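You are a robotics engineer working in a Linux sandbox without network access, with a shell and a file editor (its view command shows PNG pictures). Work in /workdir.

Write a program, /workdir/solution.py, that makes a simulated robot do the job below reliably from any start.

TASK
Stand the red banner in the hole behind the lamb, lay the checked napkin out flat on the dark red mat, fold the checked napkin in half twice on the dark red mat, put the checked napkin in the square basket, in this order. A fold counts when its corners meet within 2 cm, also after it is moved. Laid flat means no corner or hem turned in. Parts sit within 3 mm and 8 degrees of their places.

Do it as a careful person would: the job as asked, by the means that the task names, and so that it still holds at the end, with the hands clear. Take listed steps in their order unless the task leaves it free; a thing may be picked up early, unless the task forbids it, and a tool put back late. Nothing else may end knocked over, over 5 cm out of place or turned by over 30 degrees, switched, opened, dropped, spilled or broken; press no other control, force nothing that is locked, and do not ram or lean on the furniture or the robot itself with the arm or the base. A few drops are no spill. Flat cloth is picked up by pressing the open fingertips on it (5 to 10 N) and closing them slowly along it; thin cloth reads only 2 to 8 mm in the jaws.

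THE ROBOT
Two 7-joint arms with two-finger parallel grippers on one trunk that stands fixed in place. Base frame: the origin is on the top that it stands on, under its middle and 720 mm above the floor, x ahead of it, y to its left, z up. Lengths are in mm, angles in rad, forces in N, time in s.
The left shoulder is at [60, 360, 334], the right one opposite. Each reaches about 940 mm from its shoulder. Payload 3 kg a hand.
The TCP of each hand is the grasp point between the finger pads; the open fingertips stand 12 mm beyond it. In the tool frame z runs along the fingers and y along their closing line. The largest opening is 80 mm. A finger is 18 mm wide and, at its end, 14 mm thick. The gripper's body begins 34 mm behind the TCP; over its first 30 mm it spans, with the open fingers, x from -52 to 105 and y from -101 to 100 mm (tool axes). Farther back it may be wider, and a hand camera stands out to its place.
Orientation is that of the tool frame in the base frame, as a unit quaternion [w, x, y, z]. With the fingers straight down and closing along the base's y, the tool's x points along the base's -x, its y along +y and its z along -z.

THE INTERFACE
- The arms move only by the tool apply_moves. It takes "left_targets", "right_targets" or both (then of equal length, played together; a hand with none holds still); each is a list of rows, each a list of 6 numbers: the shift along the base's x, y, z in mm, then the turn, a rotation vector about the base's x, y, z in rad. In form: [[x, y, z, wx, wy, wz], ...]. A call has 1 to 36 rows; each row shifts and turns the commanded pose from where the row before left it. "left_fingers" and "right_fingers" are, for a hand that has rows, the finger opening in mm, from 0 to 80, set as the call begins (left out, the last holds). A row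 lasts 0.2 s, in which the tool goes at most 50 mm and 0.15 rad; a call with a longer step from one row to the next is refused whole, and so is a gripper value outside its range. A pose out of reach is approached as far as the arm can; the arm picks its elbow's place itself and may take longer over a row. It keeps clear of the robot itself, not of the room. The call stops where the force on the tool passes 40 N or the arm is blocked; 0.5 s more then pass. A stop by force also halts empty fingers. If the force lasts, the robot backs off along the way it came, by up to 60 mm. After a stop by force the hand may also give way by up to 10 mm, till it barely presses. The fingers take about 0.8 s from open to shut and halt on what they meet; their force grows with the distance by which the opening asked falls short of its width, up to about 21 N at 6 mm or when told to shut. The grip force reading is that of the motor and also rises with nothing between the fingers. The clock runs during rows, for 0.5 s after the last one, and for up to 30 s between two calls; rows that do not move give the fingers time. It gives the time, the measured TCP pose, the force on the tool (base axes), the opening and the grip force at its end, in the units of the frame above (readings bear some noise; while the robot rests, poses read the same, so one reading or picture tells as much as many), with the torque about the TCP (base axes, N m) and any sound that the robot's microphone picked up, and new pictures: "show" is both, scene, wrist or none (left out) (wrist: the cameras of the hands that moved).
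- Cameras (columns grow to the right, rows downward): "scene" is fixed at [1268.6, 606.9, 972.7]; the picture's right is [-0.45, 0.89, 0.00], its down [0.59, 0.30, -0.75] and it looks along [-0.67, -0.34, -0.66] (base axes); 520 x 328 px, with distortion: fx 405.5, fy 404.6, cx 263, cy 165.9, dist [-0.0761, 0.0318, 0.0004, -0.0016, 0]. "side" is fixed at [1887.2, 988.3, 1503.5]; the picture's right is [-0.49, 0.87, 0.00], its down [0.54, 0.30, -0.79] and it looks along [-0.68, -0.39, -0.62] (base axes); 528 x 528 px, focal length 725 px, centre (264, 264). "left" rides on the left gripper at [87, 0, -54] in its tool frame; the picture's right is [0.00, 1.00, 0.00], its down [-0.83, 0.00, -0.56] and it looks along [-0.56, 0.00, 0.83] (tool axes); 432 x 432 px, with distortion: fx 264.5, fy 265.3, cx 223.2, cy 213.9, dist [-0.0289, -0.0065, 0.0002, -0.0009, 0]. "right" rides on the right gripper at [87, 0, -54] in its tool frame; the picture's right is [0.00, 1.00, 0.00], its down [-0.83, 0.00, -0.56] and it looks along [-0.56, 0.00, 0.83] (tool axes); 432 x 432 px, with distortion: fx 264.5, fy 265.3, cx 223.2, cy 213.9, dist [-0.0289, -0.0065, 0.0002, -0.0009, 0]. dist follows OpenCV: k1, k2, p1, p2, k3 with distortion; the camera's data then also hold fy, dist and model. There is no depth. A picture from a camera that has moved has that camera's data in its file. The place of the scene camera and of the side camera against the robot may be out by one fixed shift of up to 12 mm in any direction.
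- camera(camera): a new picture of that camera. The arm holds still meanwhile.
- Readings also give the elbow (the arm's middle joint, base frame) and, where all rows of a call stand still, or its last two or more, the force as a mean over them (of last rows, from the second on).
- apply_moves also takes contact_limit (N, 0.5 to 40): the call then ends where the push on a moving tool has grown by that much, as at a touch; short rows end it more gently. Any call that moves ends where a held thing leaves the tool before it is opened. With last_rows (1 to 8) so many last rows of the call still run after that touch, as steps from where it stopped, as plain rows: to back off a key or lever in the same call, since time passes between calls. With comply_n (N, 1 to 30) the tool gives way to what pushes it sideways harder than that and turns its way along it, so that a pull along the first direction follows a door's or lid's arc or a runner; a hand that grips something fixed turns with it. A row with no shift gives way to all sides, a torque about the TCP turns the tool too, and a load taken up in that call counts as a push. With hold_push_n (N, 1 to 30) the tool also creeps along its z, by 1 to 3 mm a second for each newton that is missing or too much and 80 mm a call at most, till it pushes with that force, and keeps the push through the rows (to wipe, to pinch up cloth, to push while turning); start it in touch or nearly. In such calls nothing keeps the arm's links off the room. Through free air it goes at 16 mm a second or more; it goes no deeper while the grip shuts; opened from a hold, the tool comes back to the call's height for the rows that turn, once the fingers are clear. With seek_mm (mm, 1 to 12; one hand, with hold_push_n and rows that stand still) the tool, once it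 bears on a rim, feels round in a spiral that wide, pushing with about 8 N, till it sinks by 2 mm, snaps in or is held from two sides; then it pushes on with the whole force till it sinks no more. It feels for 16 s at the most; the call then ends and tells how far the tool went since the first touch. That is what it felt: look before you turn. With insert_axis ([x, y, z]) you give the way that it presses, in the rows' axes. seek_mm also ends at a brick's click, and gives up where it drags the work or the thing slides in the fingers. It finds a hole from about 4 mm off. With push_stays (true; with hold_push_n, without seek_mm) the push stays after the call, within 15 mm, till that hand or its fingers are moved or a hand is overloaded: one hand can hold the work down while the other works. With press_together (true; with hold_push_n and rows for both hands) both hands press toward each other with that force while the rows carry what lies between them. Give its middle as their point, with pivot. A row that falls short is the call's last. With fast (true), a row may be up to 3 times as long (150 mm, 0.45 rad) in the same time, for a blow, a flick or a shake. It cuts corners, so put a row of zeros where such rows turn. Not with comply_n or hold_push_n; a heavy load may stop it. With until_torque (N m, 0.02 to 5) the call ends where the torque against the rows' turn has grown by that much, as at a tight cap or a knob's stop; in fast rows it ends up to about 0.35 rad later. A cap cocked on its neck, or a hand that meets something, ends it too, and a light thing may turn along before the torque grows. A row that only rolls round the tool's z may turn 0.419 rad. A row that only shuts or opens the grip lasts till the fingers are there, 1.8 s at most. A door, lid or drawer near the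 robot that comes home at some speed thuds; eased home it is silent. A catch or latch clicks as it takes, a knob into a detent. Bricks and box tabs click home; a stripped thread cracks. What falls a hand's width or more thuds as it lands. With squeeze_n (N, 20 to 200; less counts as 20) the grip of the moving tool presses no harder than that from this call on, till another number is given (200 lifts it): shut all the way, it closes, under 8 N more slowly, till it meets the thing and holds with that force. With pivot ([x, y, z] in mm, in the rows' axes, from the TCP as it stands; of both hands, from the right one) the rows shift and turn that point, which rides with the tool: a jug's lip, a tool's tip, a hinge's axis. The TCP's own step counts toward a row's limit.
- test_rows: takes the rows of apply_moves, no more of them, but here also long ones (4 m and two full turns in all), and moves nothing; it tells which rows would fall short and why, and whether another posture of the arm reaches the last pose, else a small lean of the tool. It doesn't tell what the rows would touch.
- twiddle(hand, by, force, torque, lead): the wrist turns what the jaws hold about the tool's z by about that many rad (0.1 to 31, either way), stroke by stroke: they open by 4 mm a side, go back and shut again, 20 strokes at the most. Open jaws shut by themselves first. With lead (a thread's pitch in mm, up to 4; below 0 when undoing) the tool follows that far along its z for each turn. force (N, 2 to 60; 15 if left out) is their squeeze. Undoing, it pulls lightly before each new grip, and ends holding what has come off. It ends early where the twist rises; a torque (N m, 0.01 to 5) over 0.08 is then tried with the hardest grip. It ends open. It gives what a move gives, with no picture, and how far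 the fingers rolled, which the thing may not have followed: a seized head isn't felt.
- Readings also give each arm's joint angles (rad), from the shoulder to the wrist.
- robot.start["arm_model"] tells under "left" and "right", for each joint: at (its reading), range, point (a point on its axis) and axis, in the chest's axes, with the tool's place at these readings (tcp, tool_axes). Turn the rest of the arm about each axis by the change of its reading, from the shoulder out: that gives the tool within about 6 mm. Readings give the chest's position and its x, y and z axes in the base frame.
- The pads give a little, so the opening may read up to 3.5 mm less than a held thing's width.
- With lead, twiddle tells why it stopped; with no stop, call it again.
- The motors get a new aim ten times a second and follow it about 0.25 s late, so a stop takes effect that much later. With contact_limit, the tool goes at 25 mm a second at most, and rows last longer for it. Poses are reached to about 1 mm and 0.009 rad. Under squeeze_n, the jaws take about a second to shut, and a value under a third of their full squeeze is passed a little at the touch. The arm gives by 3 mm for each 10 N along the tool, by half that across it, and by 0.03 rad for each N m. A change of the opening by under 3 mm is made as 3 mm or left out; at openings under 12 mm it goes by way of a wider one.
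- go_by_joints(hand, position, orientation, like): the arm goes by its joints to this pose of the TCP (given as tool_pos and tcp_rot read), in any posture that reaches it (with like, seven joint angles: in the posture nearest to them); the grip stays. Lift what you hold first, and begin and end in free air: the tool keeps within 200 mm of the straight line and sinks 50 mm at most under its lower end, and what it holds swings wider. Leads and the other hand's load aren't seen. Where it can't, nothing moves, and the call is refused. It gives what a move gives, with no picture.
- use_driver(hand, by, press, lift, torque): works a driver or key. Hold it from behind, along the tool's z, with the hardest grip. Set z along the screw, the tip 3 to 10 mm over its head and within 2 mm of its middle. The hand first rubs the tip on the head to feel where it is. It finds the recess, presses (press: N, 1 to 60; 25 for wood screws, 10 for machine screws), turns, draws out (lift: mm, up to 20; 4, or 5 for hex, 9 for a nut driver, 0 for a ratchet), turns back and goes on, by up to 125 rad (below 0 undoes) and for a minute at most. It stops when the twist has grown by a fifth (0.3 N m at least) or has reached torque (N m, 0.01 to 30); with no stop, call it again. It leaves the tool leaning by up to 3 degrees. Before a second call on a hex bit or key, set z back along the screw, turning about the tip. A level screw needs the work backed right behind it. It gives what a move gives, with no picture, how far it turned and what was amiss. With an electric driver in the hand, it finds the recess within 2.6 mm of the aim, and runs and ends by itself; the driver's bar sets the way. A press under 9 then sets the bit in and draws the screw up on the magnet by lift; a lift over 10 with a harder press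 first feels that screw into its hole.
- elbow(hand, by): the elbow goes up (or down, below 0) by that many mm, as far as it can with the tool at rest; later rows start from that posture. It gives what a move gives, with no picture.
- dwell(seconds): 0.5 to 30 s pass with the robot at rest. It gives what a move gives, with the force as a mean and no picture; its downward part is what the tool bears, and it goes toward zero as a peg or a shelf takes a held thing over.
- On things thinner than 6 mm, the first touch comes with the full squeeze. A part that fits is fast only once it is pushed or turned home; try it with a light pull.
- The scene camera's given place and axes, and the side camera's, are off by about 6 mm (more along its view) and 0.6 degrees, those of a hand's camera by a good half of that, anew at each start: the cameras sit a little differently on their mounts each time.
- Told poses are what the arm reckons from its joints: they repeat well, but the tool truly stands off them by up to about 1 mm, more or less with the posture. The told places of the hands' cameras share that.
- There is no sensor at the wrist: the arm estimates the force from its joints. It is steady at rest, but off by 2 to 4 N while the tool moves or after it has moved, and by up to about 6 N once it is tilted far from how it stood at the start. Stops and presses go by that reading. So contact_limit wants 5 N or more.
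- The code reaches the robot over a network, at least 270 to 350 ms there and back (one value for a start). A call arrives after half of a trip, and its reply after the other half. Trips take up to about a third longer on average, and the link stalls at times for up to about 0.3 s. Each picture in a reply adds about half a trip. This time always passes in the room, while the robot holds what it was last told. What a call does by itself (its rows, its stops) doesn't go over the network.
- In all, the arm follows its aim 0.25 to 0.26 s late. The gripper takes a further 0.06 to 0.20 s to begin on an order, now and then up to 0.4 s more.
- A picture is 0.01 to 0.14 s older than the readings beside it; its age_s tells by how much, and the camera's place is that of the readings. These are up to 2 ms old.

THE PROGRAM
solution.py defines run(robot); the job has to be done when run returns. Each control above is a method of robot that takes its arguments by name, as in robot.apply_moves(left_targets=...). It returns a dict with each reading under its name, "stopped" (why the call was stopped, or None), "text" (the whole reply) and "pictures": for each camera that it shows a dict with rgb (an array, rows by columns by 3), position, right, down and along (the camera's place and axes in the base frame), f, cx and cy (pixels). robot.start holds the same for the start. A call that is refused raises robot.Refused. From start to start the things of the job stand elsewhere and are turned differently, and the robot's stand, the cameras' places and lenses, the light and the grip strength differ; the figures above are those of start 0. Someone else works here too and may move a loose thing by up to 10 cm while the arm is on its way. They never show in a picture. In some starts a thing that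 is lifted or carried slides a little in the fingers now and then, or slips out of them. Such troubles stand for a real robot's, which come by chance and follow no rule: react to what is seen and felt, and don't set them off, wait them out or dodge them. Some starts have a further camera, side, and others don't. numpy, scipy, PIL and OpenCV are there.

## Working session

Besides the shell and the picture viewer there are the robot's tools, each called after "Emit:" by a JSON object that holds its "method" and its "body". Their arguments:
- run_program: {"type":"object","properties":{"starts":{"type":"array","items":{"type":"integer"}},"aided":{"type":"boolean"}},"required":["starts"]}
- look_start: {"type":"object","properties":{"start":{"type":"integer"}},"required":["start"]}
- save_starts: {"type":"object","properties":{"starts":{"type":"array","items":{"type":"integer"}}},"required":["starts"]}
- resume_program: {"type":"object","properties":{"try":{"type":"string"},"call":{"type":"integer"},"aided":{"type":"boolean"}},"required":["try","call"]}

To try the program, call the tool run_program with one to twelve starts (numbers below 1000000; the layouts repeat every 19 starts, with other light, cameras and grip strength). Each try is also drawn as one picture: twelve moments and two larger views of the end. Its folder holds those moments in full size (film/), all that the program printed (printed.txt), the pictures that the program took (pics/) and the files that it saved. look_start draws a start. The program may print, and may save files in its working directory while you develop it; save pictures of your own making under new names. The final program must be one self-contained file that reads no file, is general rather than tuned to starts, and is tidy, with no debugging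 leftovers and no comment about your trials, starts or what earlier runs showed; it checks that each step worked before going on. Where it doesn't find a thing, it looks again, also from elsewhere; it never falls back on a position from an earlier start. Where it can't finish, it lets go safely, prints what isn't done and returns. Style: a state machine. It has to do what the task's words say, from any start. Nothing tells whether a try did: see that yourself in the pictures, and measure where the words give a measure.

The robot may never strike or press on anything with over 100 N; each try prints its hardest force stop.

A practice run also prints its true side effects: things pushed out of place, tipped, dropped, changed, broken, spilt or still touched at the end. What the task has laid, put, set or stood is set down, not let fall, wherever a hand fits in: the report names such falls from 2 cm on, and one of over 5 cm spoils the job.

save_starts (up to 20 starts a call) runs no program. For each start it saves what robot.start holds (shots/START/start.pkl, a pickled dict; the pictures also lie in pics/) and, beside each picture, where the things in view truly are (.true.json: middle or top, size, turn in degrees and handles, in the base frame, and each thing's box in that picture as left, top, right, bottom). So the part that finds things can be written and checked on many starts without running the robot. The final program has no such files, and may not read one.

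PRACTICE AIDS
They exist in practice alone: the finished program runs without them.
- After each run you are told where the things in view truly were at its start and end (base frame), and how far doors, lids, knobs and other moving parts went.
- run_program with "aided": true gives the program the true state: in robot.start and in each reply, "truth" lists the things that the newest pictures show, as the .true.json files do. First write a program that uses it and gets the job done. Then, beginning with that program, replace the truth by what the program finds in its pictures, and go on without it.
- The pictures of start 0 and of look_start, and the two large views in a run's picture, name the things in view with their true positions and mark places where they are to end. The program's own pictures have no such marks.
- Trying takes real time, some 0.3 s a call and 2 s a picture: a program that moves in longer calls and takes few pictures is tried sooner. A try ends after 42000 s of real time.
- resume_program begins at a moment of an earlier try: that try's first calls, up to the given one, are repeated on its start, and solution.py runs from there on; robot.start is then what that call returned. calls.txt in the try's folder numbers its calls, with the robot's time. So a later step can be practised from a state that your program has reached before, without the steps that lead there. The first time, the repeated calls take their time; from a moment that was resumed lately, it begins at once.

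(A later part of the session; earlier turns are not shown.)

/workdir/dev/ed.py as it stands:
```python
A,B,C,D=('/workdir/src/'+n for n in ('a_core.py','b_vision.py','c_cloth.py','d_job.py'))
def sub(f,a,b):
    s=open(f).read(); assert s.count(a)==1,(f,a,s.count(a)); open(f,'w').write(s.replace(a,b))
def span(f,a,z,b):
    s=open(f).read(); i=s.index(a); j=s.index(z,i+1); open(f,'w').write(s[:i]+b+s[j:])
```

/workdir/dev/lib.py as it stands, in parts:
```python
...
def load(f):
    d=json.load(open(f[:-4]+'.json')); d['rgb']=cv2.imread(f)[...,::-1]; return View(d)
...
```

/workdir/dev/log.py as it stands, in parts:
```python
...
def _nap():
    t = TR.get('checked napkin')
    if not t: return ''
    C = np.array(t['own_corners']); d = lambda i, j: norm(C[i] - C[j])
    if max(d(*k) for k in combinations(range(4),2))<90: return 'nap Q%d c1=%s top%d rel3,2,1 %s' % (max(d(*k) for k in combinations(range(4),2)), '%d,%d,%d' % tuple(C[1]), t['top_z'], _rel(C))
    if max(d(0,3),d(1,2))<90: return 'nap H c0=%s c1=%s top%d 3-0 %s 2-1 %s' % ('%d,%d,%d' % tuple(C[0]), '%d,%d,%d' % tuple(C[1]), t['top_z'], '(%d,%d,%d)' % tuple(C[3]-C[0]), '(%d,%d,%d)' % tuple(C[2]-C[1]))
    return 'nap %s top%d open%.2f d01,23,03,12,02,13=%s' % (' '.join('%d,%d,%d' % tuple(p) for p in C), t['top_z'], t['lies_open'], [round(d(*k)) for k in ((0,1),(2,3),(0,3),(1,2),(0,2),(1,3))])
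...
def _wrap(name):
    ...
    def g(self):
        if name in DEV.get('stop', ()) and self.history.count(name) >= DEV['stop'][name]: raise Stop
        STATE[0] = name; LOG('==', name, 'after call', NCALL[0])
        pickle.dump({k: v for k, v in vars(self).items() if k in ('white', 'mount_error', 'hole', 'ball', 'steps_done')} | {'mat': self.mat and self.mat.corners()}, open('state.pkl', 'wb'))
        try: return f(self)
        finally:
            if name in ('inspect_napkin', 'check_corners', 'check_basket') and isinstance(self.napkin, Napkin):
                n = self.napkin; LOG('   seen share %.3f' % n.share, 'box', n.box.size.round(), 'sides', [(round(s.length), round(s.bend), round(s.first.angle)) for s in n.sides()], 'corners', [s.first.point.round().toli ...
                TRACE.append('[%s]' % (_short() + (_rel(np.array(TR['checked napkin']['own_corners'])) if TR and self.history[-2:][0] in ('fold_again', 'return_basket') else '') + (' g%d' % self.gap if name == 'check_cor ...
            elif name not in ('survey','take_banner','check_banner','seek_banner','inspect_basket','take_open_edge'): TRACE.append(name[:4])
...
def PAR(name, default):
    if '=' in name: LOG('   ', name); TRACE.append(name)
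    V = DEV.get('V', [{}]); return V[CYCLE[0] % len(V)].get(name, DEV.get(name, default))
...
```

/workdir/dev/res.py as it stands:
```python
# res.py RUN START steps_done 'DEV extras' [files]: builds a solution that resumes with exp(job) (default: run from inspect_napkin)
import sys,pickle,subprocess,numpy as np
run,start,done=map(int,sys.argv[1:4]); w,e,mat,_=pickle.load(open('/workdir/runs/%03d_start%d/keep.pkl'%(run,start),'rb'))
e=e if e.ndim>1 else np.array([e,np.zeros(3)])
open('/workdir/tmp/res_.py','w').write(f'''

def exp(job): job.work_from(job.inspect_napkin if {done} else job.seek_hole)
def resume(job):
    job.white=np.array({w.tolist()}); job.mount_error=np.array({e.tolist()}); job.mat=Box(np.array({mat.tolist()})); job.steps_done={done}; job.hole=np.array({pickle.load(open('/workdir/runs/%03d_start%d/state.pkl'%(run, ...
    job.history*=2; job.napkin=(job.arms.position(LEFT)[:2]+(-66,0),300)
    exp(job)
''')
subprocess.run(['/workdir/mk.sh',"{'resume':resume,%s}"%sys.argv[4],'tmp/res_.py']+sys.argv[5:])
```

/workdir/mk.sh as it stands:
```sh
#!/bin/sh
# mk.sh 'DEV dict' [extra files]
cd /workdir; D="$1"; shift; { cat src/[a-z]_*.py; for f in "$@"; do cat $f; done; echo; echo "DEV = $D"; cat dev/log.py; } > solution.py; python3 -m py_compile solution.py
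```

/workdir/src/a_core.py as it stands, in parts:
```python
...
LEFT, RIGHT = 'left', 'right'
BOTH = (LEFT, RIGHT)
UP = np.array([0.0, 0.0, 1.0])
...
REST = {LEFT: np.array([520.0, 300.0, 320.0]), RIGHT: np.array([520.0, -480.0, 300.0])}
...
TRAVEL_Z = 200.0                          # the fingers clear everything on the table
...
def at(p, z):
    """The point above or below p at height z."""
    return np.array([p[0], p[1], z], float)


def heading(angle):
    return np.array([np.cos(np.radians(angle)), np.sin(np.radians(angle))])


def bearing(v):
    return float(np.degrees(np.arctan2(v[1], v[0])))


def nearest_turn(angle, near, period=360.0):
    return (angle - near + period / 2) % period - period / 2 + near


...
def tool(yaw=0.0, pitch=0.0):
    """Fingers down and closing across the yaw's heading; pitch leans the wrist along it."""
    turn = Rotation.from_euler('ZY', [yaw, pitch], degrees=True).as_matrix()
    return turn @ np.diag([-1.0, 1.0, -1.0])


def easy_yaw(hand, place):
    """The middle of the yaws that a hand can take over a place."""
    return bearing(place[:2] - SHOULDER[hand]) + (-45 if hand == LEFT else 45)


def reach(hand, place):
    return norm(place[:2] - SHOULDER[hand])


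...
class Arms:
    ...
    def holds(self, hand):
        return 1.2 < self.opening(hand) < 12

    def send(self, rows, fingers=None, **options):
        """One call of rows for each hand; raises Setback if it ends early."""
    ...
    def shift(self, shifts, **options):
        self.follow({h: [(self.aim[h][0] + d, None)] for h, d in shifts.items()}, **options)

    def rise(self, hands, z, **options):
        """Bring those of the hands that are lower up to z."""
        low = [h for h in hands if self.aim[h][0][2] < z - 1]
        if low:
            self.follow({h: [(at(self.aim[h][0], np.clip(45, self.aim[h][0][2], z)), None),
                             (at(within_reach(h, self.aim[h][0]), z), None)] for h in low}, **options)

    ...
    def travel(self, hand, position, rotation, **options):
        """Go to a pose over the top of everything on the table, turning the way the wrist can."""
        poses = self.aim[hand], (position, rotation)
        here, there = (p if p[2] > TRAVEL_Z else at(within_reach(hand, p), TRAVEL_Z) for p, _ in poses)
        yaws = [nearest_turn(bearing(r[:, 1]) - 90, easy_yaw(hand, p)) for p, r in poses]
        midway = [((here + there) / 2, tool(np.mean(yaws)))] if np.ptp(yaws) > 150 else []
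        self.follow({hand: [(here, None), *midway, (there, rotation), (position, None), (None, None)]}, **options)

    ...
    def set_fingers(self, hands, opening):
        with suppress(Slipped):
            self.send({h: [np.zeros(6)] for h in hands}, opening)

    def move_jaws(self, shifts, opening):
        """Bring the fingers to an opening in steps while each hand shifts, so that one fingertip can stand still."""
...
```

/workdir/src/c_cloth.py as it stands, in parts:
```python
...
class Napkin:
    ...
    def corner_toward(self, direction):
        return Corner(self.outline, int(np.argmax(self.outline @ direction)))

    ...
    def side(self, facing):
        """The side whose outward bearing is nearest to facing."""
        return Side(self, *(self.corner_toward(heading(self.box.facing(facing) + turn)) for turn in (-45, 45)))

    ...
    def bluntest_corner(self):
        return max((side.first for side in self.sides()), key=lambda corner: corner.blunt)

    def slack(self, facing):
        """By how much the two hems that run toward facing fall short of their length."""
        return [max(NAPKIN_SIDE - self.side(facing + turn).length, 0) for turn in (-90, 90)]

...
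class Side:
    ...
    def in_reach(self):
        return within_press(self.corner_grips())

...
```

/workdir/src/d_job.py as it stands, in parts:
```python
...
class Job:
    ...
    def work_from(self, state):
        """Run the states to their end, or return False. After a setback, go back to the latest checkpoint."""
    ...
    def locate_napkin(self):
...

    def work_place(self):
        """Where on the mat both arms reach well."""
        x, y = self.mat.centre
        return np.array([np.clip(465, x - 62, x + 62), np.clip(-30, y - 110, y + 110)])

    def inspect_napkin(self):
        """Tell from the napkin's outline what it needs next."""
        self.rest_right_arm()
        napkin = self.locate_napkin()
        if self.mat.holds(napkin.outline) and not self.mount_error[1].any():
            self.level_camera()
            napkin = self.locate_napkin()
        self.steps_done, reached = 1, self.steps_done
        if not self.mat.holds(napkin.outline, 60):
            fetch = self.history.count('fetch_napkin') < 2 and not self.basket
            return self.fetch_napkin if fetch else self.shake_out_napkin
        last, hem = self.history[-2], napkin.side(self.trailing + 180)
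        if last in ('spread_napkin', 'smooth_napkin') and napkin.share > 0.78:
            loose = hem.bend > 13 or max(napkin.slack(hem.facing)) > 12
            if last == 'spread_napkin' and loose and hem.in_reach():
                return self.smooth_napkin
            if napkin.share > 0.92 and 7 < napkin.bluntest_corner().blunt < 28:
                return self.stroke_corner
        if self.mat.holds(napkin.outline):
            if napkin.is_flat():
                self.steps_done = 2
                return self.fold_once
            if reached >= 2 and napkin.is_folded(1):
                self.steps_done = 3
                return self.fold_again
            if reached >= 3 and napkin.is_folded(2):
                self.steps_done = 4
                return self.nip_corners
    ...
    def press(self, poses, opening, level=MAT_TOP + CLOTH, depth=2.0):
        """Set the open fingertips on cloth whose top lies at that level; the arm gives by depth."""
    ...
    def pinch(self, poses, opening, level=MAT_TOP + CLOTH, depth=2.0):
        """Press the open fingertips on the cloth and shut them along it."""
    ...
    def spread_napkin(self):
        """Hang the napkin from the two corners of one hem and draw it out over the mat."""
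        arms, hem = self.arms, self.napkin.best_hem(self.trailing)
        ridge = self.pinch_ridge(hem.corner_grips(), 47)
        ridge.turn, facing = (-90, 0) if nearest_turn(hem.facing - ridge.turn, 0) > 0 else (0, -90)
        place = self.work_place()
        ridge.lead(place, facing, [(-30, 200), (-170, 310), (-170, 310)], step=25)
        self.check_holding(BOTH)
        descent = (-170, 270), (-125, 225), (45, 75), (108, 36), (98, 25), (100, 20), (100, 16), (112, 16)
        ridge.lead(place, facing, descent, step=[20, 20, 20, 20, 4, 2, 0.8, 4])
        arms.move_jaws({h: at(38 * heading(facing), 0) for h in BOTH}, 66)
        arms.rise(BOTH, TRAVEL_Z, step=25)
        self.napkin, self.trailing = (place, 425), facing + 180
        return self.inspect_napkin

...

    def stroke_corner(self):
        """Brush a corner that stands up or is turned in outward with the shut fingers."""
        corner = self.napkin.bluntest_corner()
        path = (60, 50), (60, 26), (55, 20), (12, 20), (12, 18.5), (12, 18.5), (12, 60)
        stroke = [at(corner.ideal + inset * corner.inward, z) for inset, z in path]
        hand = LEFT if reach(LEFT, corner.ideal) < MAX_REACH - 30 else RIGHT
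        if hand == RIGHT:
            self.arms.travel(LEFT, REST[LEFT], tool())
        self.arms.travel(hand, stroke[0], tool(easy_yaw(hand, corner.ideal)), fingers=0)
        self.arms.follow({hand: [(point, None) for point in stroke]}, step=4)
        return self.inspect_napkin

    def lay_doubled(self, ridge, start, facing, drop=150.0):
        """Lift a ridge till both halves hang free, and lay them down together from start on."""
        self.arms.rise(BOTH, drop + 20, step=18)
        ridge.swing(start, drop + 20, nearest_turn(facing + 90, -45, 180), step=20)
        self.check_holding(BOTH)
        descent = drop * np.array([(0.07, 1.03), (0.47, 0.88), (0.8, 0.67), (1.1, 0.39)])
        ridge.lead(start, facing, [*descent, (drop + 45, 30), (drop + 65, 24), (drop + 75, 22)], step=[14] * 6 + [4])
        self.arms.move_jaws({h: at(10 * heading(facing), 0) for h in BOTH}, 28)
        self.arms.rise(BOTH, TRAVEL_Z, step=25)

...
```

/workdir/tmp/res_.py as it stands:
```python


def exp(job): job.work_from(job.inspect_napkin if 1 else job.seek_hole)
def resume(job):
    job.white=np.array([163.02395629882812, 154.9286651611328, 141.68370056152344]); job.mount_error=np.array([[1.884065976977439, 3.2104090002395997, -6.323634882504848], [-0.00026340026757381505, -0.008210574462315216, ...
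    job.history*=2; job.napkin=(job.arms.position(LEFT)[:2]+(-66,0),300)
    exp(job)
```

Emit:
{"method": "resume_program", "body": {"try": "223_start437", "call": 52, "aided": true}}

```text
start 437: the program ran to its end; ended at 528 s after 112 calls; force stops 0; side effects: none; picture: runs/226_start437/film.png
truly, at the start (base frame, mm): plaster lamb middle [226.0, 230.0, 40.0], turned 152.0 degrees; easter banner middle [435.0, 214.0, 73.0], turned -84.0 degrees; checked napkin middle [599.0, 322.0, 11.0], its own corners [[504.0, 440.0, 1.0], [507.0, 224.0, 1.0], [690.0, 192.0, 1.0], [683.0, 427.0, 1.0]], 48% lying open; dark red mat top [447.0, -151.0, 4.0], turned -90.0 degrees; square basket top [361.0, 413.0, 5.0], turned -90.0 degrees; dark red mat middle [447.0, -151.0, 2.0], turned -90.0 degrees; square basket middle [361.0, 413.0, 15.0], turned -90.0 degrees; banner block middle [432.0, 241.0, 12.0], turned -84.0 degrees; white egg middle [546.0, 742.0, 71.0], turned 0.0 degrees; white egg middle [494.0, 794.0, 71.0], turned 0.0 degrees
truly, at the end (base frame, mm): plaster lamb middle [226.0, 230.0, 40.0], turned 152.0 degrees; easter banner middle [288.0, 194.0, 71.0], turned -34.0 degrees; checked napkin middle [447.0, -125.0, 9.0], its own corners [[353.0, -131.0, 7.0], [355.0, -134.0, 5.0], [342.0, -116.0, 10.0], [354.0, -100.0, 5.0]], 28% lying open; dark red mat top [447.0, -151.0, 4.0], turned -90.0 degrees; square basket top [361.0, 413.0, 5.0], turned -90.0 degrees; dark red mat middle [447.0, -151.0, 2.0], turned -90.0 degrees; small t-shirt middle [369.0, -584.0, 52.0], its own corners (two of the hem, then the upper outer ends) [[479.0, -559.0, 55.0], [476.0, -634.0, 49.0], [397.0, -651.0, 51.0], [400.0, -521.0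, 52.0]], the middle of its top edge [480.0, -582.0, 51.0], 29% lying open; folded t-shirt middle [376.0, -582.0, 31.0], turned -89.0 degrees; folded t-shirt middle [387.0, -589.0, 10.0], turned -91.0 degrees; banner block middle [432.0, 241.0, 12.0], turned -84.0 degrees
fold_again: the left hand holds no cloth
[1.00] fold Ul [0.52/8,13] fold Ul [0.47/8,9(6,-6,-1)(-206,177,-1)(-214,176,0)] spre Ul [0.96] smoo [1.00] fold Ul [0.51/5,17] fold Ur [0.27/35(-22,-8,0)(-23,-26,1)(-21,-24,1)] nip_ [0.27/30 g15] nip_ [0.28/34 g17] t=528 real 722
```

```bash
cd /workdir && grep -h "nap [HQ]" runs/22[56]_*/log.txt
```

```text
      nap H c0=604,7,5 c1=301,7,5 top19 3-0 (7,-4,0) 2-1 (13,-5,0)
      nap Q42 c1=358,-138,7 top32 rel3,2,1 (-23,-8,4)(-25,-35,1)(-23,-27,2)
      nap Q41 c1=357,-135,6 top33 rel3,2,1 (-23,-10,10)(-25,-33,0)(-22,-23,1)
      nap Q40 c1=357,-133,5 top33 rel3,2,1 (-21,-9,11)(-24,-33,0)(-21,-23,0)
      nap H c0=603,11,6 c1=300,11,5 top17 3-0 (8,-2,-1) 2-1 (13,-3,0)
      nap H c0=583,15,6 c1=307,-12,6 top31 3-0 (8,0,-1) 2-1 (5,7,-1)
      nap H c0=604,11,6 c1=304,11,5 top17 3-0 (5,-2,-1) 2-1 (9,-15,0)
      nap Q35 c1=355,-133,6 top36 rel3,2,1 (-22,-8,0)(-23,-26,1)(-21,-24,1)
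      nap Q30 c1=353,-132,7 top37 rel3,2,1 (-18,-2,4)(-21,-22,0)(-21,-19,2)
      nap Q34 c1=353,-131,7 top38 rel3,2,1 (-20,-3,5)(-23,-25,0)(-23,-21,2)
```

```bash
cd /workdir && cp tmp/src_223/* src/ && python3 - <<'EOF'
import pickle,glob
s=pickle.load(open(sorted(glob.glob('shots/*/start.pkl'))[0],'rb'))
m=s['arm_model']['right']
print(m if not isinstance(m,dict) else {k:(v if k!='joints' else '') for k,v in m.items()})
for j in m['joints']: print(j)
EOF
grep -h -A12 "== spread_napkin" runs/223_*/log.txt runs/208_*/log.txt | grep ", 3[01][0-9]\.[0-9]\]" | cut -c1-130
```

```text
{'at': [0.50649, 0.53442, 0.07295, 1.48056, -0.04154, 1.12731, 0.5887], 'range': [[-2.86234, 2.86234], [-1.72788, 1.72788], [-2.86234, 2.86234], [0.10472, 3.03687], [-2.86234, 2.86234], [-0.57596, 3.12414], [-3.64774, 2.07694]], 'point': [[60.0, -360.0, 0.0], [60.0, -360.0, 0.0], [200.7, -281.9, 272.0], [259.7, -242.3, 230.1], [579.9, -33.4, 140.1], [579.9, -33.4, 140.1], [653.3, 15.4, 33.2]], 'axis': [[0.0, 0.0, 1.0], [-0.4852, 0.8744, 0.0], [0.4453, 0.2471, 0.8606], [-0.5388, 0.8416, 0.0371], [0.7524, 0.5005, -0.4283], [-0.554, 0.8325, -0.0003], [0.001, 0.0003, -1.0]], 'slides': [False, False, False, False, False, False, False], 'tcp': [653.4, 15.4, -66.8], 'tool_axes': [[-1.0, 0.0015, -0.001], [0.0015, 1.0, 0.0003], [0.001, 0.0003, -1.0]]}
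  #40 t131 l [294.6, 95.0, 310.2] F[0, -1, -3] w2.1 j0.6 | r [294.4, -179.8, 310.3] F[-1, -1, 0] w2.0 j0.0 
  #41 t137 l [294.2, 99.1, 309.8] F[0, -1, -1] w1.9 j0.5 | r [294.7, -178.1, 310.8] F[1, 0, 0] w2.2 j0.1 
  #40 t128 l [295.5, 94.5, 310.2] F[-2, 0, 1] w2.1 j0.5 | r [295.3, -179.4, 310.3] F[0, -1, -2] w2.1 j0.1 
  #39 t133 l [294.7, 90.9, 310.6] F[0, 0, 1] w2.0 j0.5 | r [295.2, -185.1, 310.7] F[1, 0, -1] w2.3 j-0.1 
  #39 t131 l [295.4, 97.1, 311.2] F[2, -1, -2] w2.2 j0.4 | r [294.7, -180.2, 310.4] F[0, 2, -1] w1.9 j0.1 
  #39 t134 l [295.5, 94.2, 310.2] F[1, -1, 1] w2.0 j0.6 | r [294.4, -179.8, 310.5] F[0, -1, -2] w2.0 j0.0 
  #42 t131 l [295.3, 101.6, 310.3] F[-2, 0, -2] w2.0 j0.4 | r [294.6, -176.0, 309.9] F[1, 0, 0] w2.0 j0.0 
  #40 t127 l [294.8, 95.1, 310.7] F[-1, -1, 1] w2.0 j0.5 | r [294.6, -181.0, 310.2] F[2, -1, -1] w2.0 j0.1 
  #40 t130 l [294.8, 98.9, 309.8] F[1, 0, -3] w2.0 j0.5 | r [294.8, -175.9, 310.5] F[0, 1, -1] w2.0 j0.0 
  #39 t134 l [294.6, 96.1, 310.3] F[3, 1, 0] w1.9 j0.5 | r [294.9, -181.6, 310.7] F[0, 1, -1] w2.2 j0.0 
  #41 t133 l [284.7, 108.6, 310.9] F[3, 0, -1] w2.3 j0.3 | r [285.7, -169.6, 310.2] F[1, 1, 0] w1.9 j0.1 
  #41 t133 l [279.9, 108.4, 310.7] F[0, -1, 0] w2.0 j0.3 | r [280.6, -168.5, 310.3] F[-1, 2, -1] w2.0 j0.1 
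  #39 t130 l [295.0, 91.2, 310.3] F[0, 0, -1] w2.0 j0.6 | r [294.5, -181.7, 309.8] F[1, 0, -3] w2.0 j0.0 
  #39 t130 l [294.9, 98.8, 310.2] F[-1, 0, 0] w2.1 j0.6 | r [294.6, -174.3, 309.8] F[2, 1, 0] w2.1 j0.0 
  #39 t135 l [294.9, 86.9, 310.6] F[-2, 2, 0] w2.2 j0.5 | r [294.8, -185.4, 309.8] F[0, 1, 0] w2.2 j-0.0 
  #39 t136 l [295.1, 96.0, 310.2] F[2, 0, 1] w2.4 j0.5 | r [294.8, -177.6, 309.7] F[-1, 0, 0] w2.4 j0.0 
  #39 t134 l [288.4, 96.8, 310.2] F[1, 1, -1] w2.2 j0.6 | r [288.6, -175.8, 309.5] F[-2, 0, 4] w2.4 j0.0 
  #41 t139 l [282.9, 106.7, 310.4] F[2, -1, -1] w2.0 j0.3 | r [282.9, -166.9, 310.7] F[2, -3, -1] w2.4 j0.0 
  #39 t130 l [291.9, 90.7, 310.3] F[1, 0, 1] w2.0 j0.5 | r [292.4, -181.7, 309.3] F[0, 1, 0] w2.0 j0.0 
  #39 t128 l [294.2, 91.8, 309.5] F[0, 0, -1] w2.0 j0.5 | r [294.4, -182.7, 309.6] F[0, 1, -1] w2.0 j0.0 
  #39 t128 l [287.8, 107.4, 310.5] F[1, 0, 0] w1.9 j0.3 | r [287.6, -166.1, 310.7] F[0, 0, 0] w1.9 j0.1 
  #40 t138 l [295.0, 94.1, 309.6] F[0, 0, 0] w2.0 j0.6 | r [294.6, -179.3, 310.3] F[2, 1, -1] w2.0 j0.0 
  #41 t135 l [294.2, 92.8, 310.2] F[1, -1, -1] w1.9 j0.6 | r [295.0, -181.0, 310.1] F[0, -1, -2] w1.9 j0.1 
  #40 t133 l [294.9, 91.0, 310.2] F[2, -1, -1] w1.9 j0.6 | r [294.4, -180.9, 309.6] F[1, -1, -1] w1.9 j-0.0 Traceback (most recent call last):
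  File "<stdin>", line 5, in <module>
KeyError: 'joints'
```

```bash
cd /workdir && diff -r src tmp/src_223 && grep -l "crimp\|pleat" dev/*.py; cat > dev/x75.py <<'EOF'

def say(job, tag):
    job.arms.send({LEFT: [np.zeros(6)] * 4}, show='scene'); print(tag, _nap()[4:].split(' d01')[0])
def exp(job):
    self = job; arms = job.arms; napkin = job.locate_napkin(); print(_nap().split(' d01')[0])
    corner = napkin.corner_toward(heading(135))
    arms.travel(LEFT, REST[LEFT], tool())
    for inset, opening, shut in PAR('crimps', [(24, 40, 0)]):
        place = corner.ideal + inset * corner.inward
        pose = {RIGHT: (place, tool(nearest_turn(bearing(corner.inward) + 90, easy_yaw(RIGHT, place), 180)))}
        if shut: self.press(pose, opening); arms.set_fingers([RIGHT], shut)
        else: self.pinch(pose, opening)
        w = arms.opening(RIGHT)
        if PAR('draw', 1): arms.move_jaws({RIGHT: np.zeros(3)}, opening + 10)
        else: arms.shift({RIGHT: 6 * UP}); arms.set_fingers([RIGHT], 30)
        arms.rise([RIGHT], 120, step=25); say(job, 'crimp %s w%.1f' % ((inset, opening, shut), w))
EOF
python3 dev/res.py 223 431 1 "" dev/x75.py
```

```text
(no output)
```

Emit:
{"method": "resume_program", "body": {"try": "223_start431", "call": 50, "aided": true}}

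```text
start 431: the program ran to its end; ended at 195 s after 13 calls; force stops 0; side effects: none; picture: runs/227_start431/film.png
truly, at the start (base frame, mm): plaster lamb middle [285.0, 226.0, 40.0], turned -171.0 degrees; easter banner middle [445.0, 206.0, 73.0], turned -69.0 degrees; checked napkin middle [599.0, 322.0, 11.0], its own corners [[504.0, 440.0, 1.0], [507.0, 224.0, 1.0], [690.0, 192.0, 1.0], [683.0, 427.0, 1.0]], 48% lying open; dark red mat top [447.0, -157.0, 4.0], turned -90.0 degrees; square basket top [361.0, 413.0, 5.0], turned -90.0 degrees; square basket middle [361.0, 413.0, 15.0], turned -90.0 degrees; banner block middle [435.0, 232.0, 12.0], turned -69.0 degrees; white egg middle [546.0, 742.0, 71.0], turned 0.0 degrees; dark red mat middle [447.0, -157.0, 2.0], turned -90.0 degrees; white egg middle [494.0, 794.0, 71.0], turned 0.0 degrees; dye bowl middle [290.0, 750.0, 80.0], turned 0.0 degrees
truly, at the end (base frame, mm): plaster lamb middle [285.0, 227.0, 40.0], turned -171.0 degrees; easter banner middle [354.0, 223.0, 71.0], turned -20.0 degrees; checked napkin middle [472.0, -43.0, 6.0], its own corners [[625.0, 115.0, 5.0], [338.0, 98.0, 5.0], [327.0, -189.0, 9.0], [620.0, -187.0, 5.0]], 98% lying open; dark red mat top [447.0, -157.0, 4.0], turned -90.0 degrees; square basket top [361.0, 413.0, 5.0], turned -90.0 degrees; banner block middle [435.0, 231.0, 12.0], turned -69.0 degrees; dark red mat middle [447.0, -157.0, 2.0], turned -90.0 degrees; square basket middle [361.0, 413.0, 15.0], turned -90.0 degrees
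nap 631,106,5 339,100,15 334,-196,11 625,-195,5 top15 open0.99
crimp (24, 40, 0) w2.3 625,115,5 338,98,5 327,-189,9 620,-187,5 top21 open0.98
t=195 real 49
```

```bash
cd /workdir && cat > dev/x75.py <<'EOF'

def say(job, tag):
    job.arms.send({LEFT: [np.zeros(6)] * 4}, show='scene'); print(tag, _nap()[4:].split(' d01')[0])
def exp(job):
    self = job; arms = job.arms; napkin = job.locate_napkin(); print(_nap().split(' d01')[0])
    corner = napkin.corner_toward(heading(135))
    arms.travel(LEFT, REST[LEFT], tool())
    for inset, opening, shut, extra in PAR('crimps', [(24, 40, 3, 8)]):
        place = corner.ideal + inset * corner.inward
        pose = {RIGHT: (place, tool(nearest_turn(bearing(corner.inward) + 90, easy_yaw(RIGHT, place), 180)))}
        self.press(pose, opening)
        arms.move_jaws({RIGHT: at((opening - shut) / 2 * corner.inward, 0)}, shut)
        w = arms.opening(RIGHT); say(job, 'shut')
        arms.move_jaws({RIGHT: at(-(opening + extra - shut) / 2 * corner.inward, 0)}, opening + extra)
        arms.rise([RIGHT], 120, step=25); say(job, 'crimp %s w%.1f' % ((inset, opening, shut), w))
    if PAR('go', 1): job.work_from(job.inspect_napkin)
EOF
python3 dev/res.py 223 431 1 "'stop':{'inspect_basket':1}" dev/x75.py
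```

```text
(no output)
```

Emit:
{"method": "resume_program", "body": {"try": "223_start431", "call": 50, "aided": true}}

```text
start 431: the program ran to its end; ended at 326 s after 55 calls; force stops 0; side effects: none; picture: runs/228_start431/film.png
truly, at the start (base frame, mm): plaster lamb middle [285.0, 226.0, 40.0], turned -171.0 degrees; easter banner middle [445.0, 206.0, 73.0], turned -69.0 degrees; checked napkin middle [599.0, 322.0, 11.0], its own corners [[504.0, 440.0, 1.0], [507.0, 224.0, 1.0], [690.0, 192.0, 1.0], [683.0, 427.0, 1.0]], 48% lying open; dark red mat top [447.0, -157.0, 4.0], turned -90.0 degrees; square basket top [361.0, 413.0, 5.0], turned -90.0 degrees; square basket middle [361.0, 413.0, 15.0], turned -90.0 degrees; banner block middle [435.0, 232.0, 12.0], turned -69.0 degrees; white egg middle [546.0, 742.0, 71.0], turned 0.0 degrees; dark red mat middle [447.0, -157.0, 2.0], turned -90.0 degrees; white egg middle [494.0, 794.0, 71.0], turned 0.0 degrees; dye bowl middle [290.0, 750.0, 80.0], turned 0.0 degrees
truly, at the end (base frame, mm): plaster lamb middle [285.0, 227.0, 40.0], turned -171.0 degrees; easter banner middle [354.0, 223.0, 71.0], turned -20.0 degrees; checked napkin middle [455.0, -129.0, 9.0], its own corners [[358.0, -126.0, 14.0], [360.0, -132.0, 14.0], [355.0, -133.0, 5.0], [362.0, -136.0, 5.0]], 27% lying open; dark red mat top [447.0, -157.0, 4.0], turned -90.0 degrees; square basket top [361.0, 413.0, 5.0], turned -90.0 degrees; dark red mat middle [447.0, -157.0, 2.0], turned -90.0 degrees; small t-shirt middle [369.0, -584.0, 52.0], its own corners (two of the hem, then the upper outer ends) [[479.0, -559.0, 55.0], [476.0, -634.0, 49.0], [397.0, -651.0, 51.0], [400.0, -521.0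, 52.0]], the middle of its top edge [480.0, -582.0, 51.0], 29% lying open; folded t-shirt middle [376.0, -582.0, 31.0], turned -89.0 degrees; folded t-shirt middle [387.0, -589.0, 10.0], turned -91.0 degrees; banner block middle [435.0, 231.0, 12.0], turned -69.0 degrees
nap 631,106,5 339,100,15 334,-196,11 625,-195,5 top15 open0.99
shut 631,106,5 360,75,4 334,-196,11 625,-195,5 top16 open0.98
crimp (24, 40, 3) w2.3 631,106,5 339,100,5 334,-196,11 625,-195,5 top12 open0.99
[0.99] fold [0.53/7,9] fold [0.28/17(-5,-16,0)(-11,-11,0)(-4,-16,3)] nip_ [0.27/14 g12] t=325 real 312
```

```bash
cd /workdir && python3 dev/res.py 223 437 1 "'stop':{'inspect_basket':1}" dev/x75.py
```

```text
(no output)
```

Emit:
{"method": "resume_program", "body": {"try": "223_start437", "call": 52, "aided": true}}

```text
start 437: the program ran to its end; ended at 339 s after 54 calls; force stops 0; side effects: none; picture: runs/229_start437/film.png
truly, at the start (base frame, mm): plaster lamb middle [226.0, 230.0, 40.0], turned 152.0 degrees; easter banner middle [435.0, 214.0, 73.0], turned -84.0 degrees; checked napkin middle [599.0, 322.0, 11.0], its own corners [[504.0, 440.0, 1.0], [507.0, 224.0, 1.0], [690.0, 192.0, 1.0], [683.0, 427.0, 1.0]], 48% lying open; dark red mat top [447.0, -151.0, 4.0], turned -90.0 degrees; square basket top [361.0, 413.0, 5.0], turned -90.0 degrees; dark red mat middle [447.0, -151.0, 2.0], turned -90.0 degrees; square basket middle [361.0, 413.0, 15.0], turned -90.0 degrees; banner block middle [432.0, 241.0, 12.0], turned -84.0 degrees; white egg middle [546.0, 742.0, 71.0], turned 0.0 degrees; white egg middle [494.0, 794.0, 71.0], turned 0.0 degrees
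truly, at the end (base frame, mm): plaster lamb middle [226.0, 230.0, 40.0], turned 152.0 degrees; easter banner middle [288.0, 194.0, 71.0], turned -34.0 degrees; checked napkin middle [452.0, -127.0, 12.0], its own corners [[357.0, -120.0, 13.0], [360.0, -132.0, 12.0], [357.0, -129.0, 13.0], [358.0, -128.0, 8.0]], 25% lying open; dark red mat top [447.0, -151.0, 4.0], turned -90.0 degrees; square basket top [361.0, 413.0, 5.0], turned -90.0 degrees; dark red mat middle [447.0, -151.0, 2.0], turned -90.0 degrees; small t-shirt middle [369.0, -584.0, 52.0], its own corners (two of the hem, then the upper outer ends) [[479.0, -559.0, 55.0], [476.0, -634.0, 49.0], [397.0, -651.0, 51.0], [400.0, -521.0, 52.0]], the middle of its top edge [480.0, -582.0, 51.0], 29% lying open; folded t-shirt middle [376.0, -582.0, 31.0], turned -89.0 degrees; folded t-shirt middle [387.0, -589.0, 10.0], turned -91.0 degrees; banner block middle [432.0, 241.0, 12.0], turned -84.0 degrees
nap 630,111,5 336,101,14 336,-198,5 627,-189,5 top14 open1.00
shut 629,112,5 358,76,4 336,-198,5 626,-188,5 top16 open0.98
crimp (24, 40, 3) w1.9 629,112,5 338,97,5 336,-198,5 626,-188,5 top12 open1.00
[1.00] fold [0.52/8,10] fold [0.26/27(-11,-18,0)(-13,-19,1)(-7,-25,3)] nip_ [0.25/12 g5] t=338 real 375
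```

```bash
cd /workdir && python3 dev/res.py 223 435 1 "'stop':{'inspect_basket':1}" dev/x75.py
```

```text
(no output)
```

Emit:
{"method": "resume_program", "body": {"try": "223_start435", "call": 50, "aided": true}}

```text
start 435: the program ran to its end; ended at 306 s after 55 calls; force stops 0; side effects: none; picture: runs/230_start435/film.png
truly, at the start (base frame, mm): plaster lamb middle [267.0, 217.0, 40.0], turned -179.0 degrees; easter banner middle [392.0, 206.0, 73.0], turned -73.0 degrees; checked napkin middle [599.0, 322.0, 11.0], its own corners [[504.0, 440.0, 1.0], [507.0, 224.0, 1.0], [690.0, 192.0, 1.0], [683.0, 427.0, 1.0]], 48% lying open; dark red mat top [424.0, -152.0, 4.0], turned -92.0 degrees; square basket top [361.0, 413.0, 5.0], turned -90.0 degrees; square basket middle [361.0, 413.0, 15.0], turned -90.0 degrees; white egg middle [546.0, 742.0, 71.0], turned 0.0 degrees; dark red mat middle [424.0, -152.0, 2.0], turned -92.0 degrees; banner block middle [383.0, 232.0, 12.0], turned -73.0 degrees; white egg middle [494.0, 794.0, 71.0], turned 0.0 degrees; dye bowl middle [290.0, 750.0, 80.0], turned 0.0 degrees; boiled egg tray middle [520.0, 820.0, 50.0], turned 90.0 degrees; white egg middle [546.0, 846.0, 71.0], turned 0.0 degrees
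truly, at the end (base frame, mm): plaster lamb middle [267.0, 217.0, 40.0], turned -179.0 degrees; easter banner middle [336.0, 203.0, 71.0], turned -29.0 degrees; checked napkin middle [453.0, -126.0, 12.0], its own corners [[358.0, -124.0, 12.0], [381.0, -130.0, 37.0], [358.0, -129.0, 12.0], [357.0, -127.0, 8.0]], 25% lying open; dark red mat top [424.0, -152.0, 4.0], turned -92.0 degrees; square basket top [361.0, 413.0, 5.0], turned -90.0 degrees; dark red mat middle [424.0, -152.0, 2.0], turned -92.0 degrees; small t-shirt middle [369.0, -584.0, 52.0], its own corners (two of the hem, then the upper outer ends) [[479.0, -559.0, 55.0], [476.0, -634.0, 49.0], [397.0, -651.0, 51.0], [400.0, -521.0, 52.0]], the middle of its top edge [480.0, -582.0, 51.0], 29% lying open; folded t-shirt middle [376.0, -582.0, 31.0], turned -89.0 degrees; folded t-shirt middle [387.0, -589.0, 10.0], turned -91.0 degrees; banner block middle [384.0, 232.0, 12.0], turned -73.0 degrees
nap 630,110,5 341,94,26 334,-198,5 627,-191,5 top26 open0.99
shut 629,112,5 365,66,22 334,-198,5 627,-191,5 top22 open0.98
crimp (24, 40, 3) w2.8 628,112,5 348,89,19 334,-198,5 627,-190,5 top19 open1.00
[1.00] fold [0.52/10,24] fold [0.26/37(-10,-8,0)(-16,-19,1)(1,-32,18)] nip_ [0.25/38 g5] t=306 real 349
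```

```bash
cd /workdir && python3 dev/res.py 223 432 1 "'stop':{'inspect_basket':1}" dev/x75.py
```

```text
(no output)
```

Emit:
{"method": "resume_program", "body": {"try": "223_start432", "call": 54, "aided": true}}

```text
start 432: the program ran to its end; ended at 360 s after 63 calls; force stops 0; side effects: none; picture: runs/231_start432/film.png
truly, at the start (base frame, mm): plaster lamb middle [251.0, 217.0, 40.0], turned -159.0 degrees; easter banner middle [406.0, 202.0, 73.0], turned -100.0 degrees; checked napkin middle [599.0, 322.0, 11.0], its own corners [[504.0, 440.0, 1.0], [507.0, 224.0, 1.0], [690.0, 192.0, 1.0], [683.0, 427.0, 1.0]], 48% lying open; dark red mat top [420.0, -154.0, 4.0], turned -91.0 degrees; square basket top [361.0, 413.0, 5.0], turned -90.0 degrees; dark red mat middle [420.0, -154.0, 2.0], turned -91.0 degrees; square basket middle [361.0, 413.0, 15.0], turned -90.0 degrees; banner block middle [411.0, 229.0, 12.0], turned -100.0 degrees
truly, at the end (base frame, mm): plaster lamb middle [251.0, 217.0, 40.0], turned -159.0 degrees; easter banner middle [315.0, 216.0, 71.0], turned -39.0 degrees; checked napkin middle [450.0, -133.0, 10.0], its own corners [[355.0, -137.0, 13.0], [352.0, -130.0, 14.0], [352.0, -141.0, 5.0], [360.0, -141.0, 5.0]], 27% lying open; dark red mat top [420.0, -154.0, 4.0], turned -91.0 degrees; square basket top [361.0, 413.0, 5.0], turned -90.0 degrees; dark red mat middle [420.0, -154.0, 2.0], turned -91.0 degrees; small t-shirt middle [369.0, -584.0, 52.0], its own corners (two of the hem, then the upper outer ends) [[479.0, -559.0, 55.0], [476.0, -634.0, 49.0], [397.0, -651.0, 51.0], [400.0, -521.0, 52.0]], the middle of its top edge [480.0, -582.0, 51.0], 29% lying open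; folded t-shirt middle [376.0, -582.0, 31.0], turned -89.0 degrees; folded t-shirt middle [387.0, -589.0, 10.0], turned -91.0 degrees; banner block middle [409.0, 229.0, 12.0], turned -99.0 degrees
nap 631,110,5 335,101,5 338,-197,13 631,-190,5 top13 open0.99
shut 631,111,5 360,75,4 338,-197,13 631,-190,5 top16 open0.98
crimp (24, 40, 3) w2.5 631,111,5 340,99,5 338,-197,13 631,-190,5 top13 open0.99
[0.99] fold [0.52/8,10] fold [0.27/18(-5,-18,0)(-9,-9,0)(-1,-13,3)] nip_ [0.27/16 g15] nip_ [0.27/16 g15] t=360 real 389
```

```bash
cd /workdir && cat > dev/x75.py <<'EOF'

def say(job, tag):
    job.arms.send({LEFT: [np.zeros(6)] * 4}, show='scene'); print(tag, _nap()[4:].split(' d01')[0])
def exp(job):
    self = job; arms = job.arms; napkin = job.locate_napkin(); print(_nap().split(' d01')[0])
    corner = napkin.corner_toward(heading(135)); print(corner.ideal.round(), corner.blunt)
    arms.travel(LEFT, REST[LEFT], tool())
    for inset, opening, shut, extra in PAR('crimps', [(27, 40, 3, 8)]):
        place = corner.ideal + (inset + 45) * corner.inward
        out = at(-corner.inward, 0)
        pose = {RIGHT: (place, tool(nearest_turn(bearing(corner.inward) + 90, easy_yaw(RIGHT, place), 180)))}
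        self.press(pose, opening, depth=-3)
        arms.shift({RIGHT: 45 * out}, step=4); say(job, 'brushed')
        arms.shift({RIGHT: -5 * UP}, step=0.8)
        arms.move_jaws({RIGHT: -(opening - shut) / 2 * out}, shut)
        w = arms.opening(RIGHT); say(job, 'shut')
        arms.move_jaws({RIGHT: (opening + extra - shut) / 2 * out}, opening + extra)
        arms.rise([RIGHT], 120, step=25); say(job, 'crimp %s w%.1f' % ((inset, opening, shut), w))
    if PAR('go', 1): job.work_from(job.inspect_napkin)
EOF
python3 dev/res.py 223 435 1 "'stop':{'inspect_basket':1}" dev/x75.py; grep -B4 -m1 "== fold_once" runs/218_start414/log.txt | cut -c1-150; grep "==" runs/218_start414/log.txt | sed -n 8,16p
```

```text
  #60 t209 l [566.8, -38.4, 315.4] F[0, -1, 1] w80.2 j0.5 
      easter banner [354.0, 220.0, 71.0] -17.0 3 [1.0, 141.0]
      nap 668,104,5 375,112,24 346,-176,9 638,-196,5 top24 open1.00 d01,23,03,12,02,13=[294, 293, 301, 290, 427, 405]
   seen share 0.952 box [302. 315.] sides [(303, 10, 90), (301, 14, 72), (299, 6, 77), (294, 8, 84)] corners [[637.0, -197.0], [668.0, 104.0], [367.0,
== fold_once after call 60
== fetch_napkin after call 22
== inspect_napkin after call 29
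== spread_napkin after call 32
== inspect_napkin after call 47
== smooth_napkin after call 49
== inspect_napkin after call 55
== stroke_corner after call 57
== inspect_napkin after call 59
== fold_once after call 60
```

Emit:
{"method": "resume_program", "body": {"try": "223_start435", "call": 50, "aided": true}}

```text
start 435: the program ran to its end; ended at 315 s after 58 calls; force stops 0; side effects: none; picture: runs/232_start435/film.png
truly, at the start (base frame, mm): plaster lamb middle [267.0, 217.0, 40.0], turned -179.0 degrees; easter banner middle [392.0, 206.0, 73.0], turned -73.0 degrees; checked napkin middle [599.0, 322.0, 11.0], its own corners [[504.0, 440.0, 1.0], [507.0, 224.0, 1.0], [690.0, 192.0, 1.0], [683.0, 427.0, 1.0]], 48% lying open; dark red mat top [424.0, -152.0, 4.0], turned -92.0 degrees; square basket top [361.0, 413.0, 5.0], turned -90.0 degrees; square basket middle [361.0, 413.0, 15.0], turned -90.0 degrees; white egg middle [546.0, 742.0, 71.0], turned 0.0 degrees; dark red mat middle [424.0, -152.0, 2.0], turned -92.0 degrees; banner block middle [383.0, 232.0, 12.0], turned -73.0 degrees; white egg middle [494.0, 794.0, 71.0], turned 0.0 degrees; dye bowl middle [290.0, 750.0, 80.0], turned 0.0 degrees; boiled egg tray middle [520.0, 820.0, 50.0], turned 90.0 degrees; white egg middle [546.0, 846.0, 71.0], turned 0.0 degrees
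truly, at the end (base frame, mm): plaster lamb middle [267.0, 217.0, 40.0], turned -179.0 degrees; easter banner middle [336.0, 203.0, 71.0], turned -29.0 degrees; checked napkin middle [448.0, -129.0, 9.0], its own corners [[352.0, -116.0, 13.0], [357.0, -129.0, 8.0], [352.0, -126.0, 8.0], [347.0, -124.0, 7.0]], 26% lying open; dark red mat top [424.0, -152.0, 4.0], turned -92.0 degrees; square basket top [361.0, 413.0, 5.0], turned -90.0 degrees; dark red mat middle [424.0, -152.0, 2.0], turned -92.0 degrees; small t-shirt middle [369.0, -584.0, 52.0], its own corners (two of the hem, then the upper outer ends) [[479.0, -559.0, 55.0], [476.0, -634.0, 49.0], [397.0, -651.0, 51.0], [400.0, -521.0, 52.0]], the middle of its top edge [480.0, -582.0, 51.0], 29% lying open; folded t-shirt middle [376.0, -582.0, 31.0], turned -89.0 degrees; folded t-shirt middle [387.0, -589.0, 10.0], turned -91.0 degrees; banner block middle [384.0, 232.0, 12.0], turned -73.0 degrees
nap 630,110,5 341,94,26 334,-198,5 627,-191,5 top26 open0.99
[340. 101.] -1.4564004223055789
brushed 630,110,5 333,99,7 334,-198,5 627,-191,5 top12 open1.00
shut 630,110,5 359,73,4 334,-198,5 627,-191,5 top19 open0.97
crimp (27, 40, 3) w3.0 630,111,5 336,99,7 334,-198,5 627,-191,5 top12 open0.99
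[0.99] fold [0.53/6,10] fold [0.28/31(-11,-11,0)(-15,-22,1)(-12,-28,8)] nip_ [0.26/15 g5] t=314 real 355
```

```bash
cd /workdir && cat > dev/e54.py <<'EOF'
from ed import *
span(D,"    def work_place(self):","    def inspect_napkin",'''    def work_place(self, aside=-30):
        """Where on the mat both arms reach well, about that far to the left."""
        x, y = self.mat.centre
        return np.array([np.clip(465, x - 62, x + 62), np.clip(aside, y - 110, y + 110)])

''')
span(D,"        if last in ('spread_napkin', 'smooth_napkin') and napkin.share","        if self.mat.holds(napkin.outline):\n            if napkin.is_flat",'''        if last == 'spread_napkin' and napkin.share > 0.78 and hem.in_reach():
            if hem.bend > 13 or max(napkin.slack(hem.facing)) > 12:
                return self.smooth_napkin
        if napkin.share > 0.92 and napkin.bluntest_corner().blunt < 28:
            if last in ('spread_napkin', 'smooth_napkin'):
                return self.tidy_top_corner
            if last == 'tidy_top_corner' and napkin.bluntest_corner().blunt > 9:
                return self.tidy_blunt_corner
''')
sub(D,"""else (0, -90)
        place = self.work_place()
""","""else (0, -90)
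        place = self.work_place(-100)
""")
span(D,"    def stroke_corner(self):","    def lay_doubled",'''    def flatten(self, corner):
        """Brush a corner outward, pinch a pleat just behind its tip and draw it out again; that bends the tip down."""
        arms, outward = self.arms, at(-corner.inward, 0)
        hand = min(BOTH, key=lambda hand: abs(reach(hand, corner.ideal) - 600))
        if hand == RIGHT:
            arms.travel(LEFT, REST[LEFT], tool())
        place = corner.ideal + 72 * corner.inward
        yaw = nearest_turn(bearing(outward) + 90, easy_yaw(hand, place), 180)
        self.press({hand: (place, tool(yaw))}, 40, depth=-3)
        arms.shift({hand: 45 * outward}, step=4)
        arms.shift({hand: -5 * UP}, step=0.8)
        arms.move_jaws({hand: -18.5 * outward}, 3)
        arms.move_jaws({hand: 22.5 * outward}, 48)
        arms.rise([hand], TRAVEL_Z, step=25)

    def tidy_top_corner(self):
        """The corner that the folds bring to the top has nothing to weigh it down, so it must not curl up."""
        self.flatten(self.napkin.side(90).second)
        return self.inspect_napkin

    def tidy_blunt_corner(self):
        """Open a corner that is turned in."""
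        self.flatten(self.napkin.bluntest_corner())
        return self.inspect_napkin

''')
EOF
(cd dev; PYTHONPATH=. python3 e54.py) && sed -i "s/round(s.first.angle)) for s/round(s.first.angle), round(s.first.blunt)) for s/" dev/log.py && ./mk.sh "{}" && cp -r src tmp/src_233
```

```text
(no output)
```

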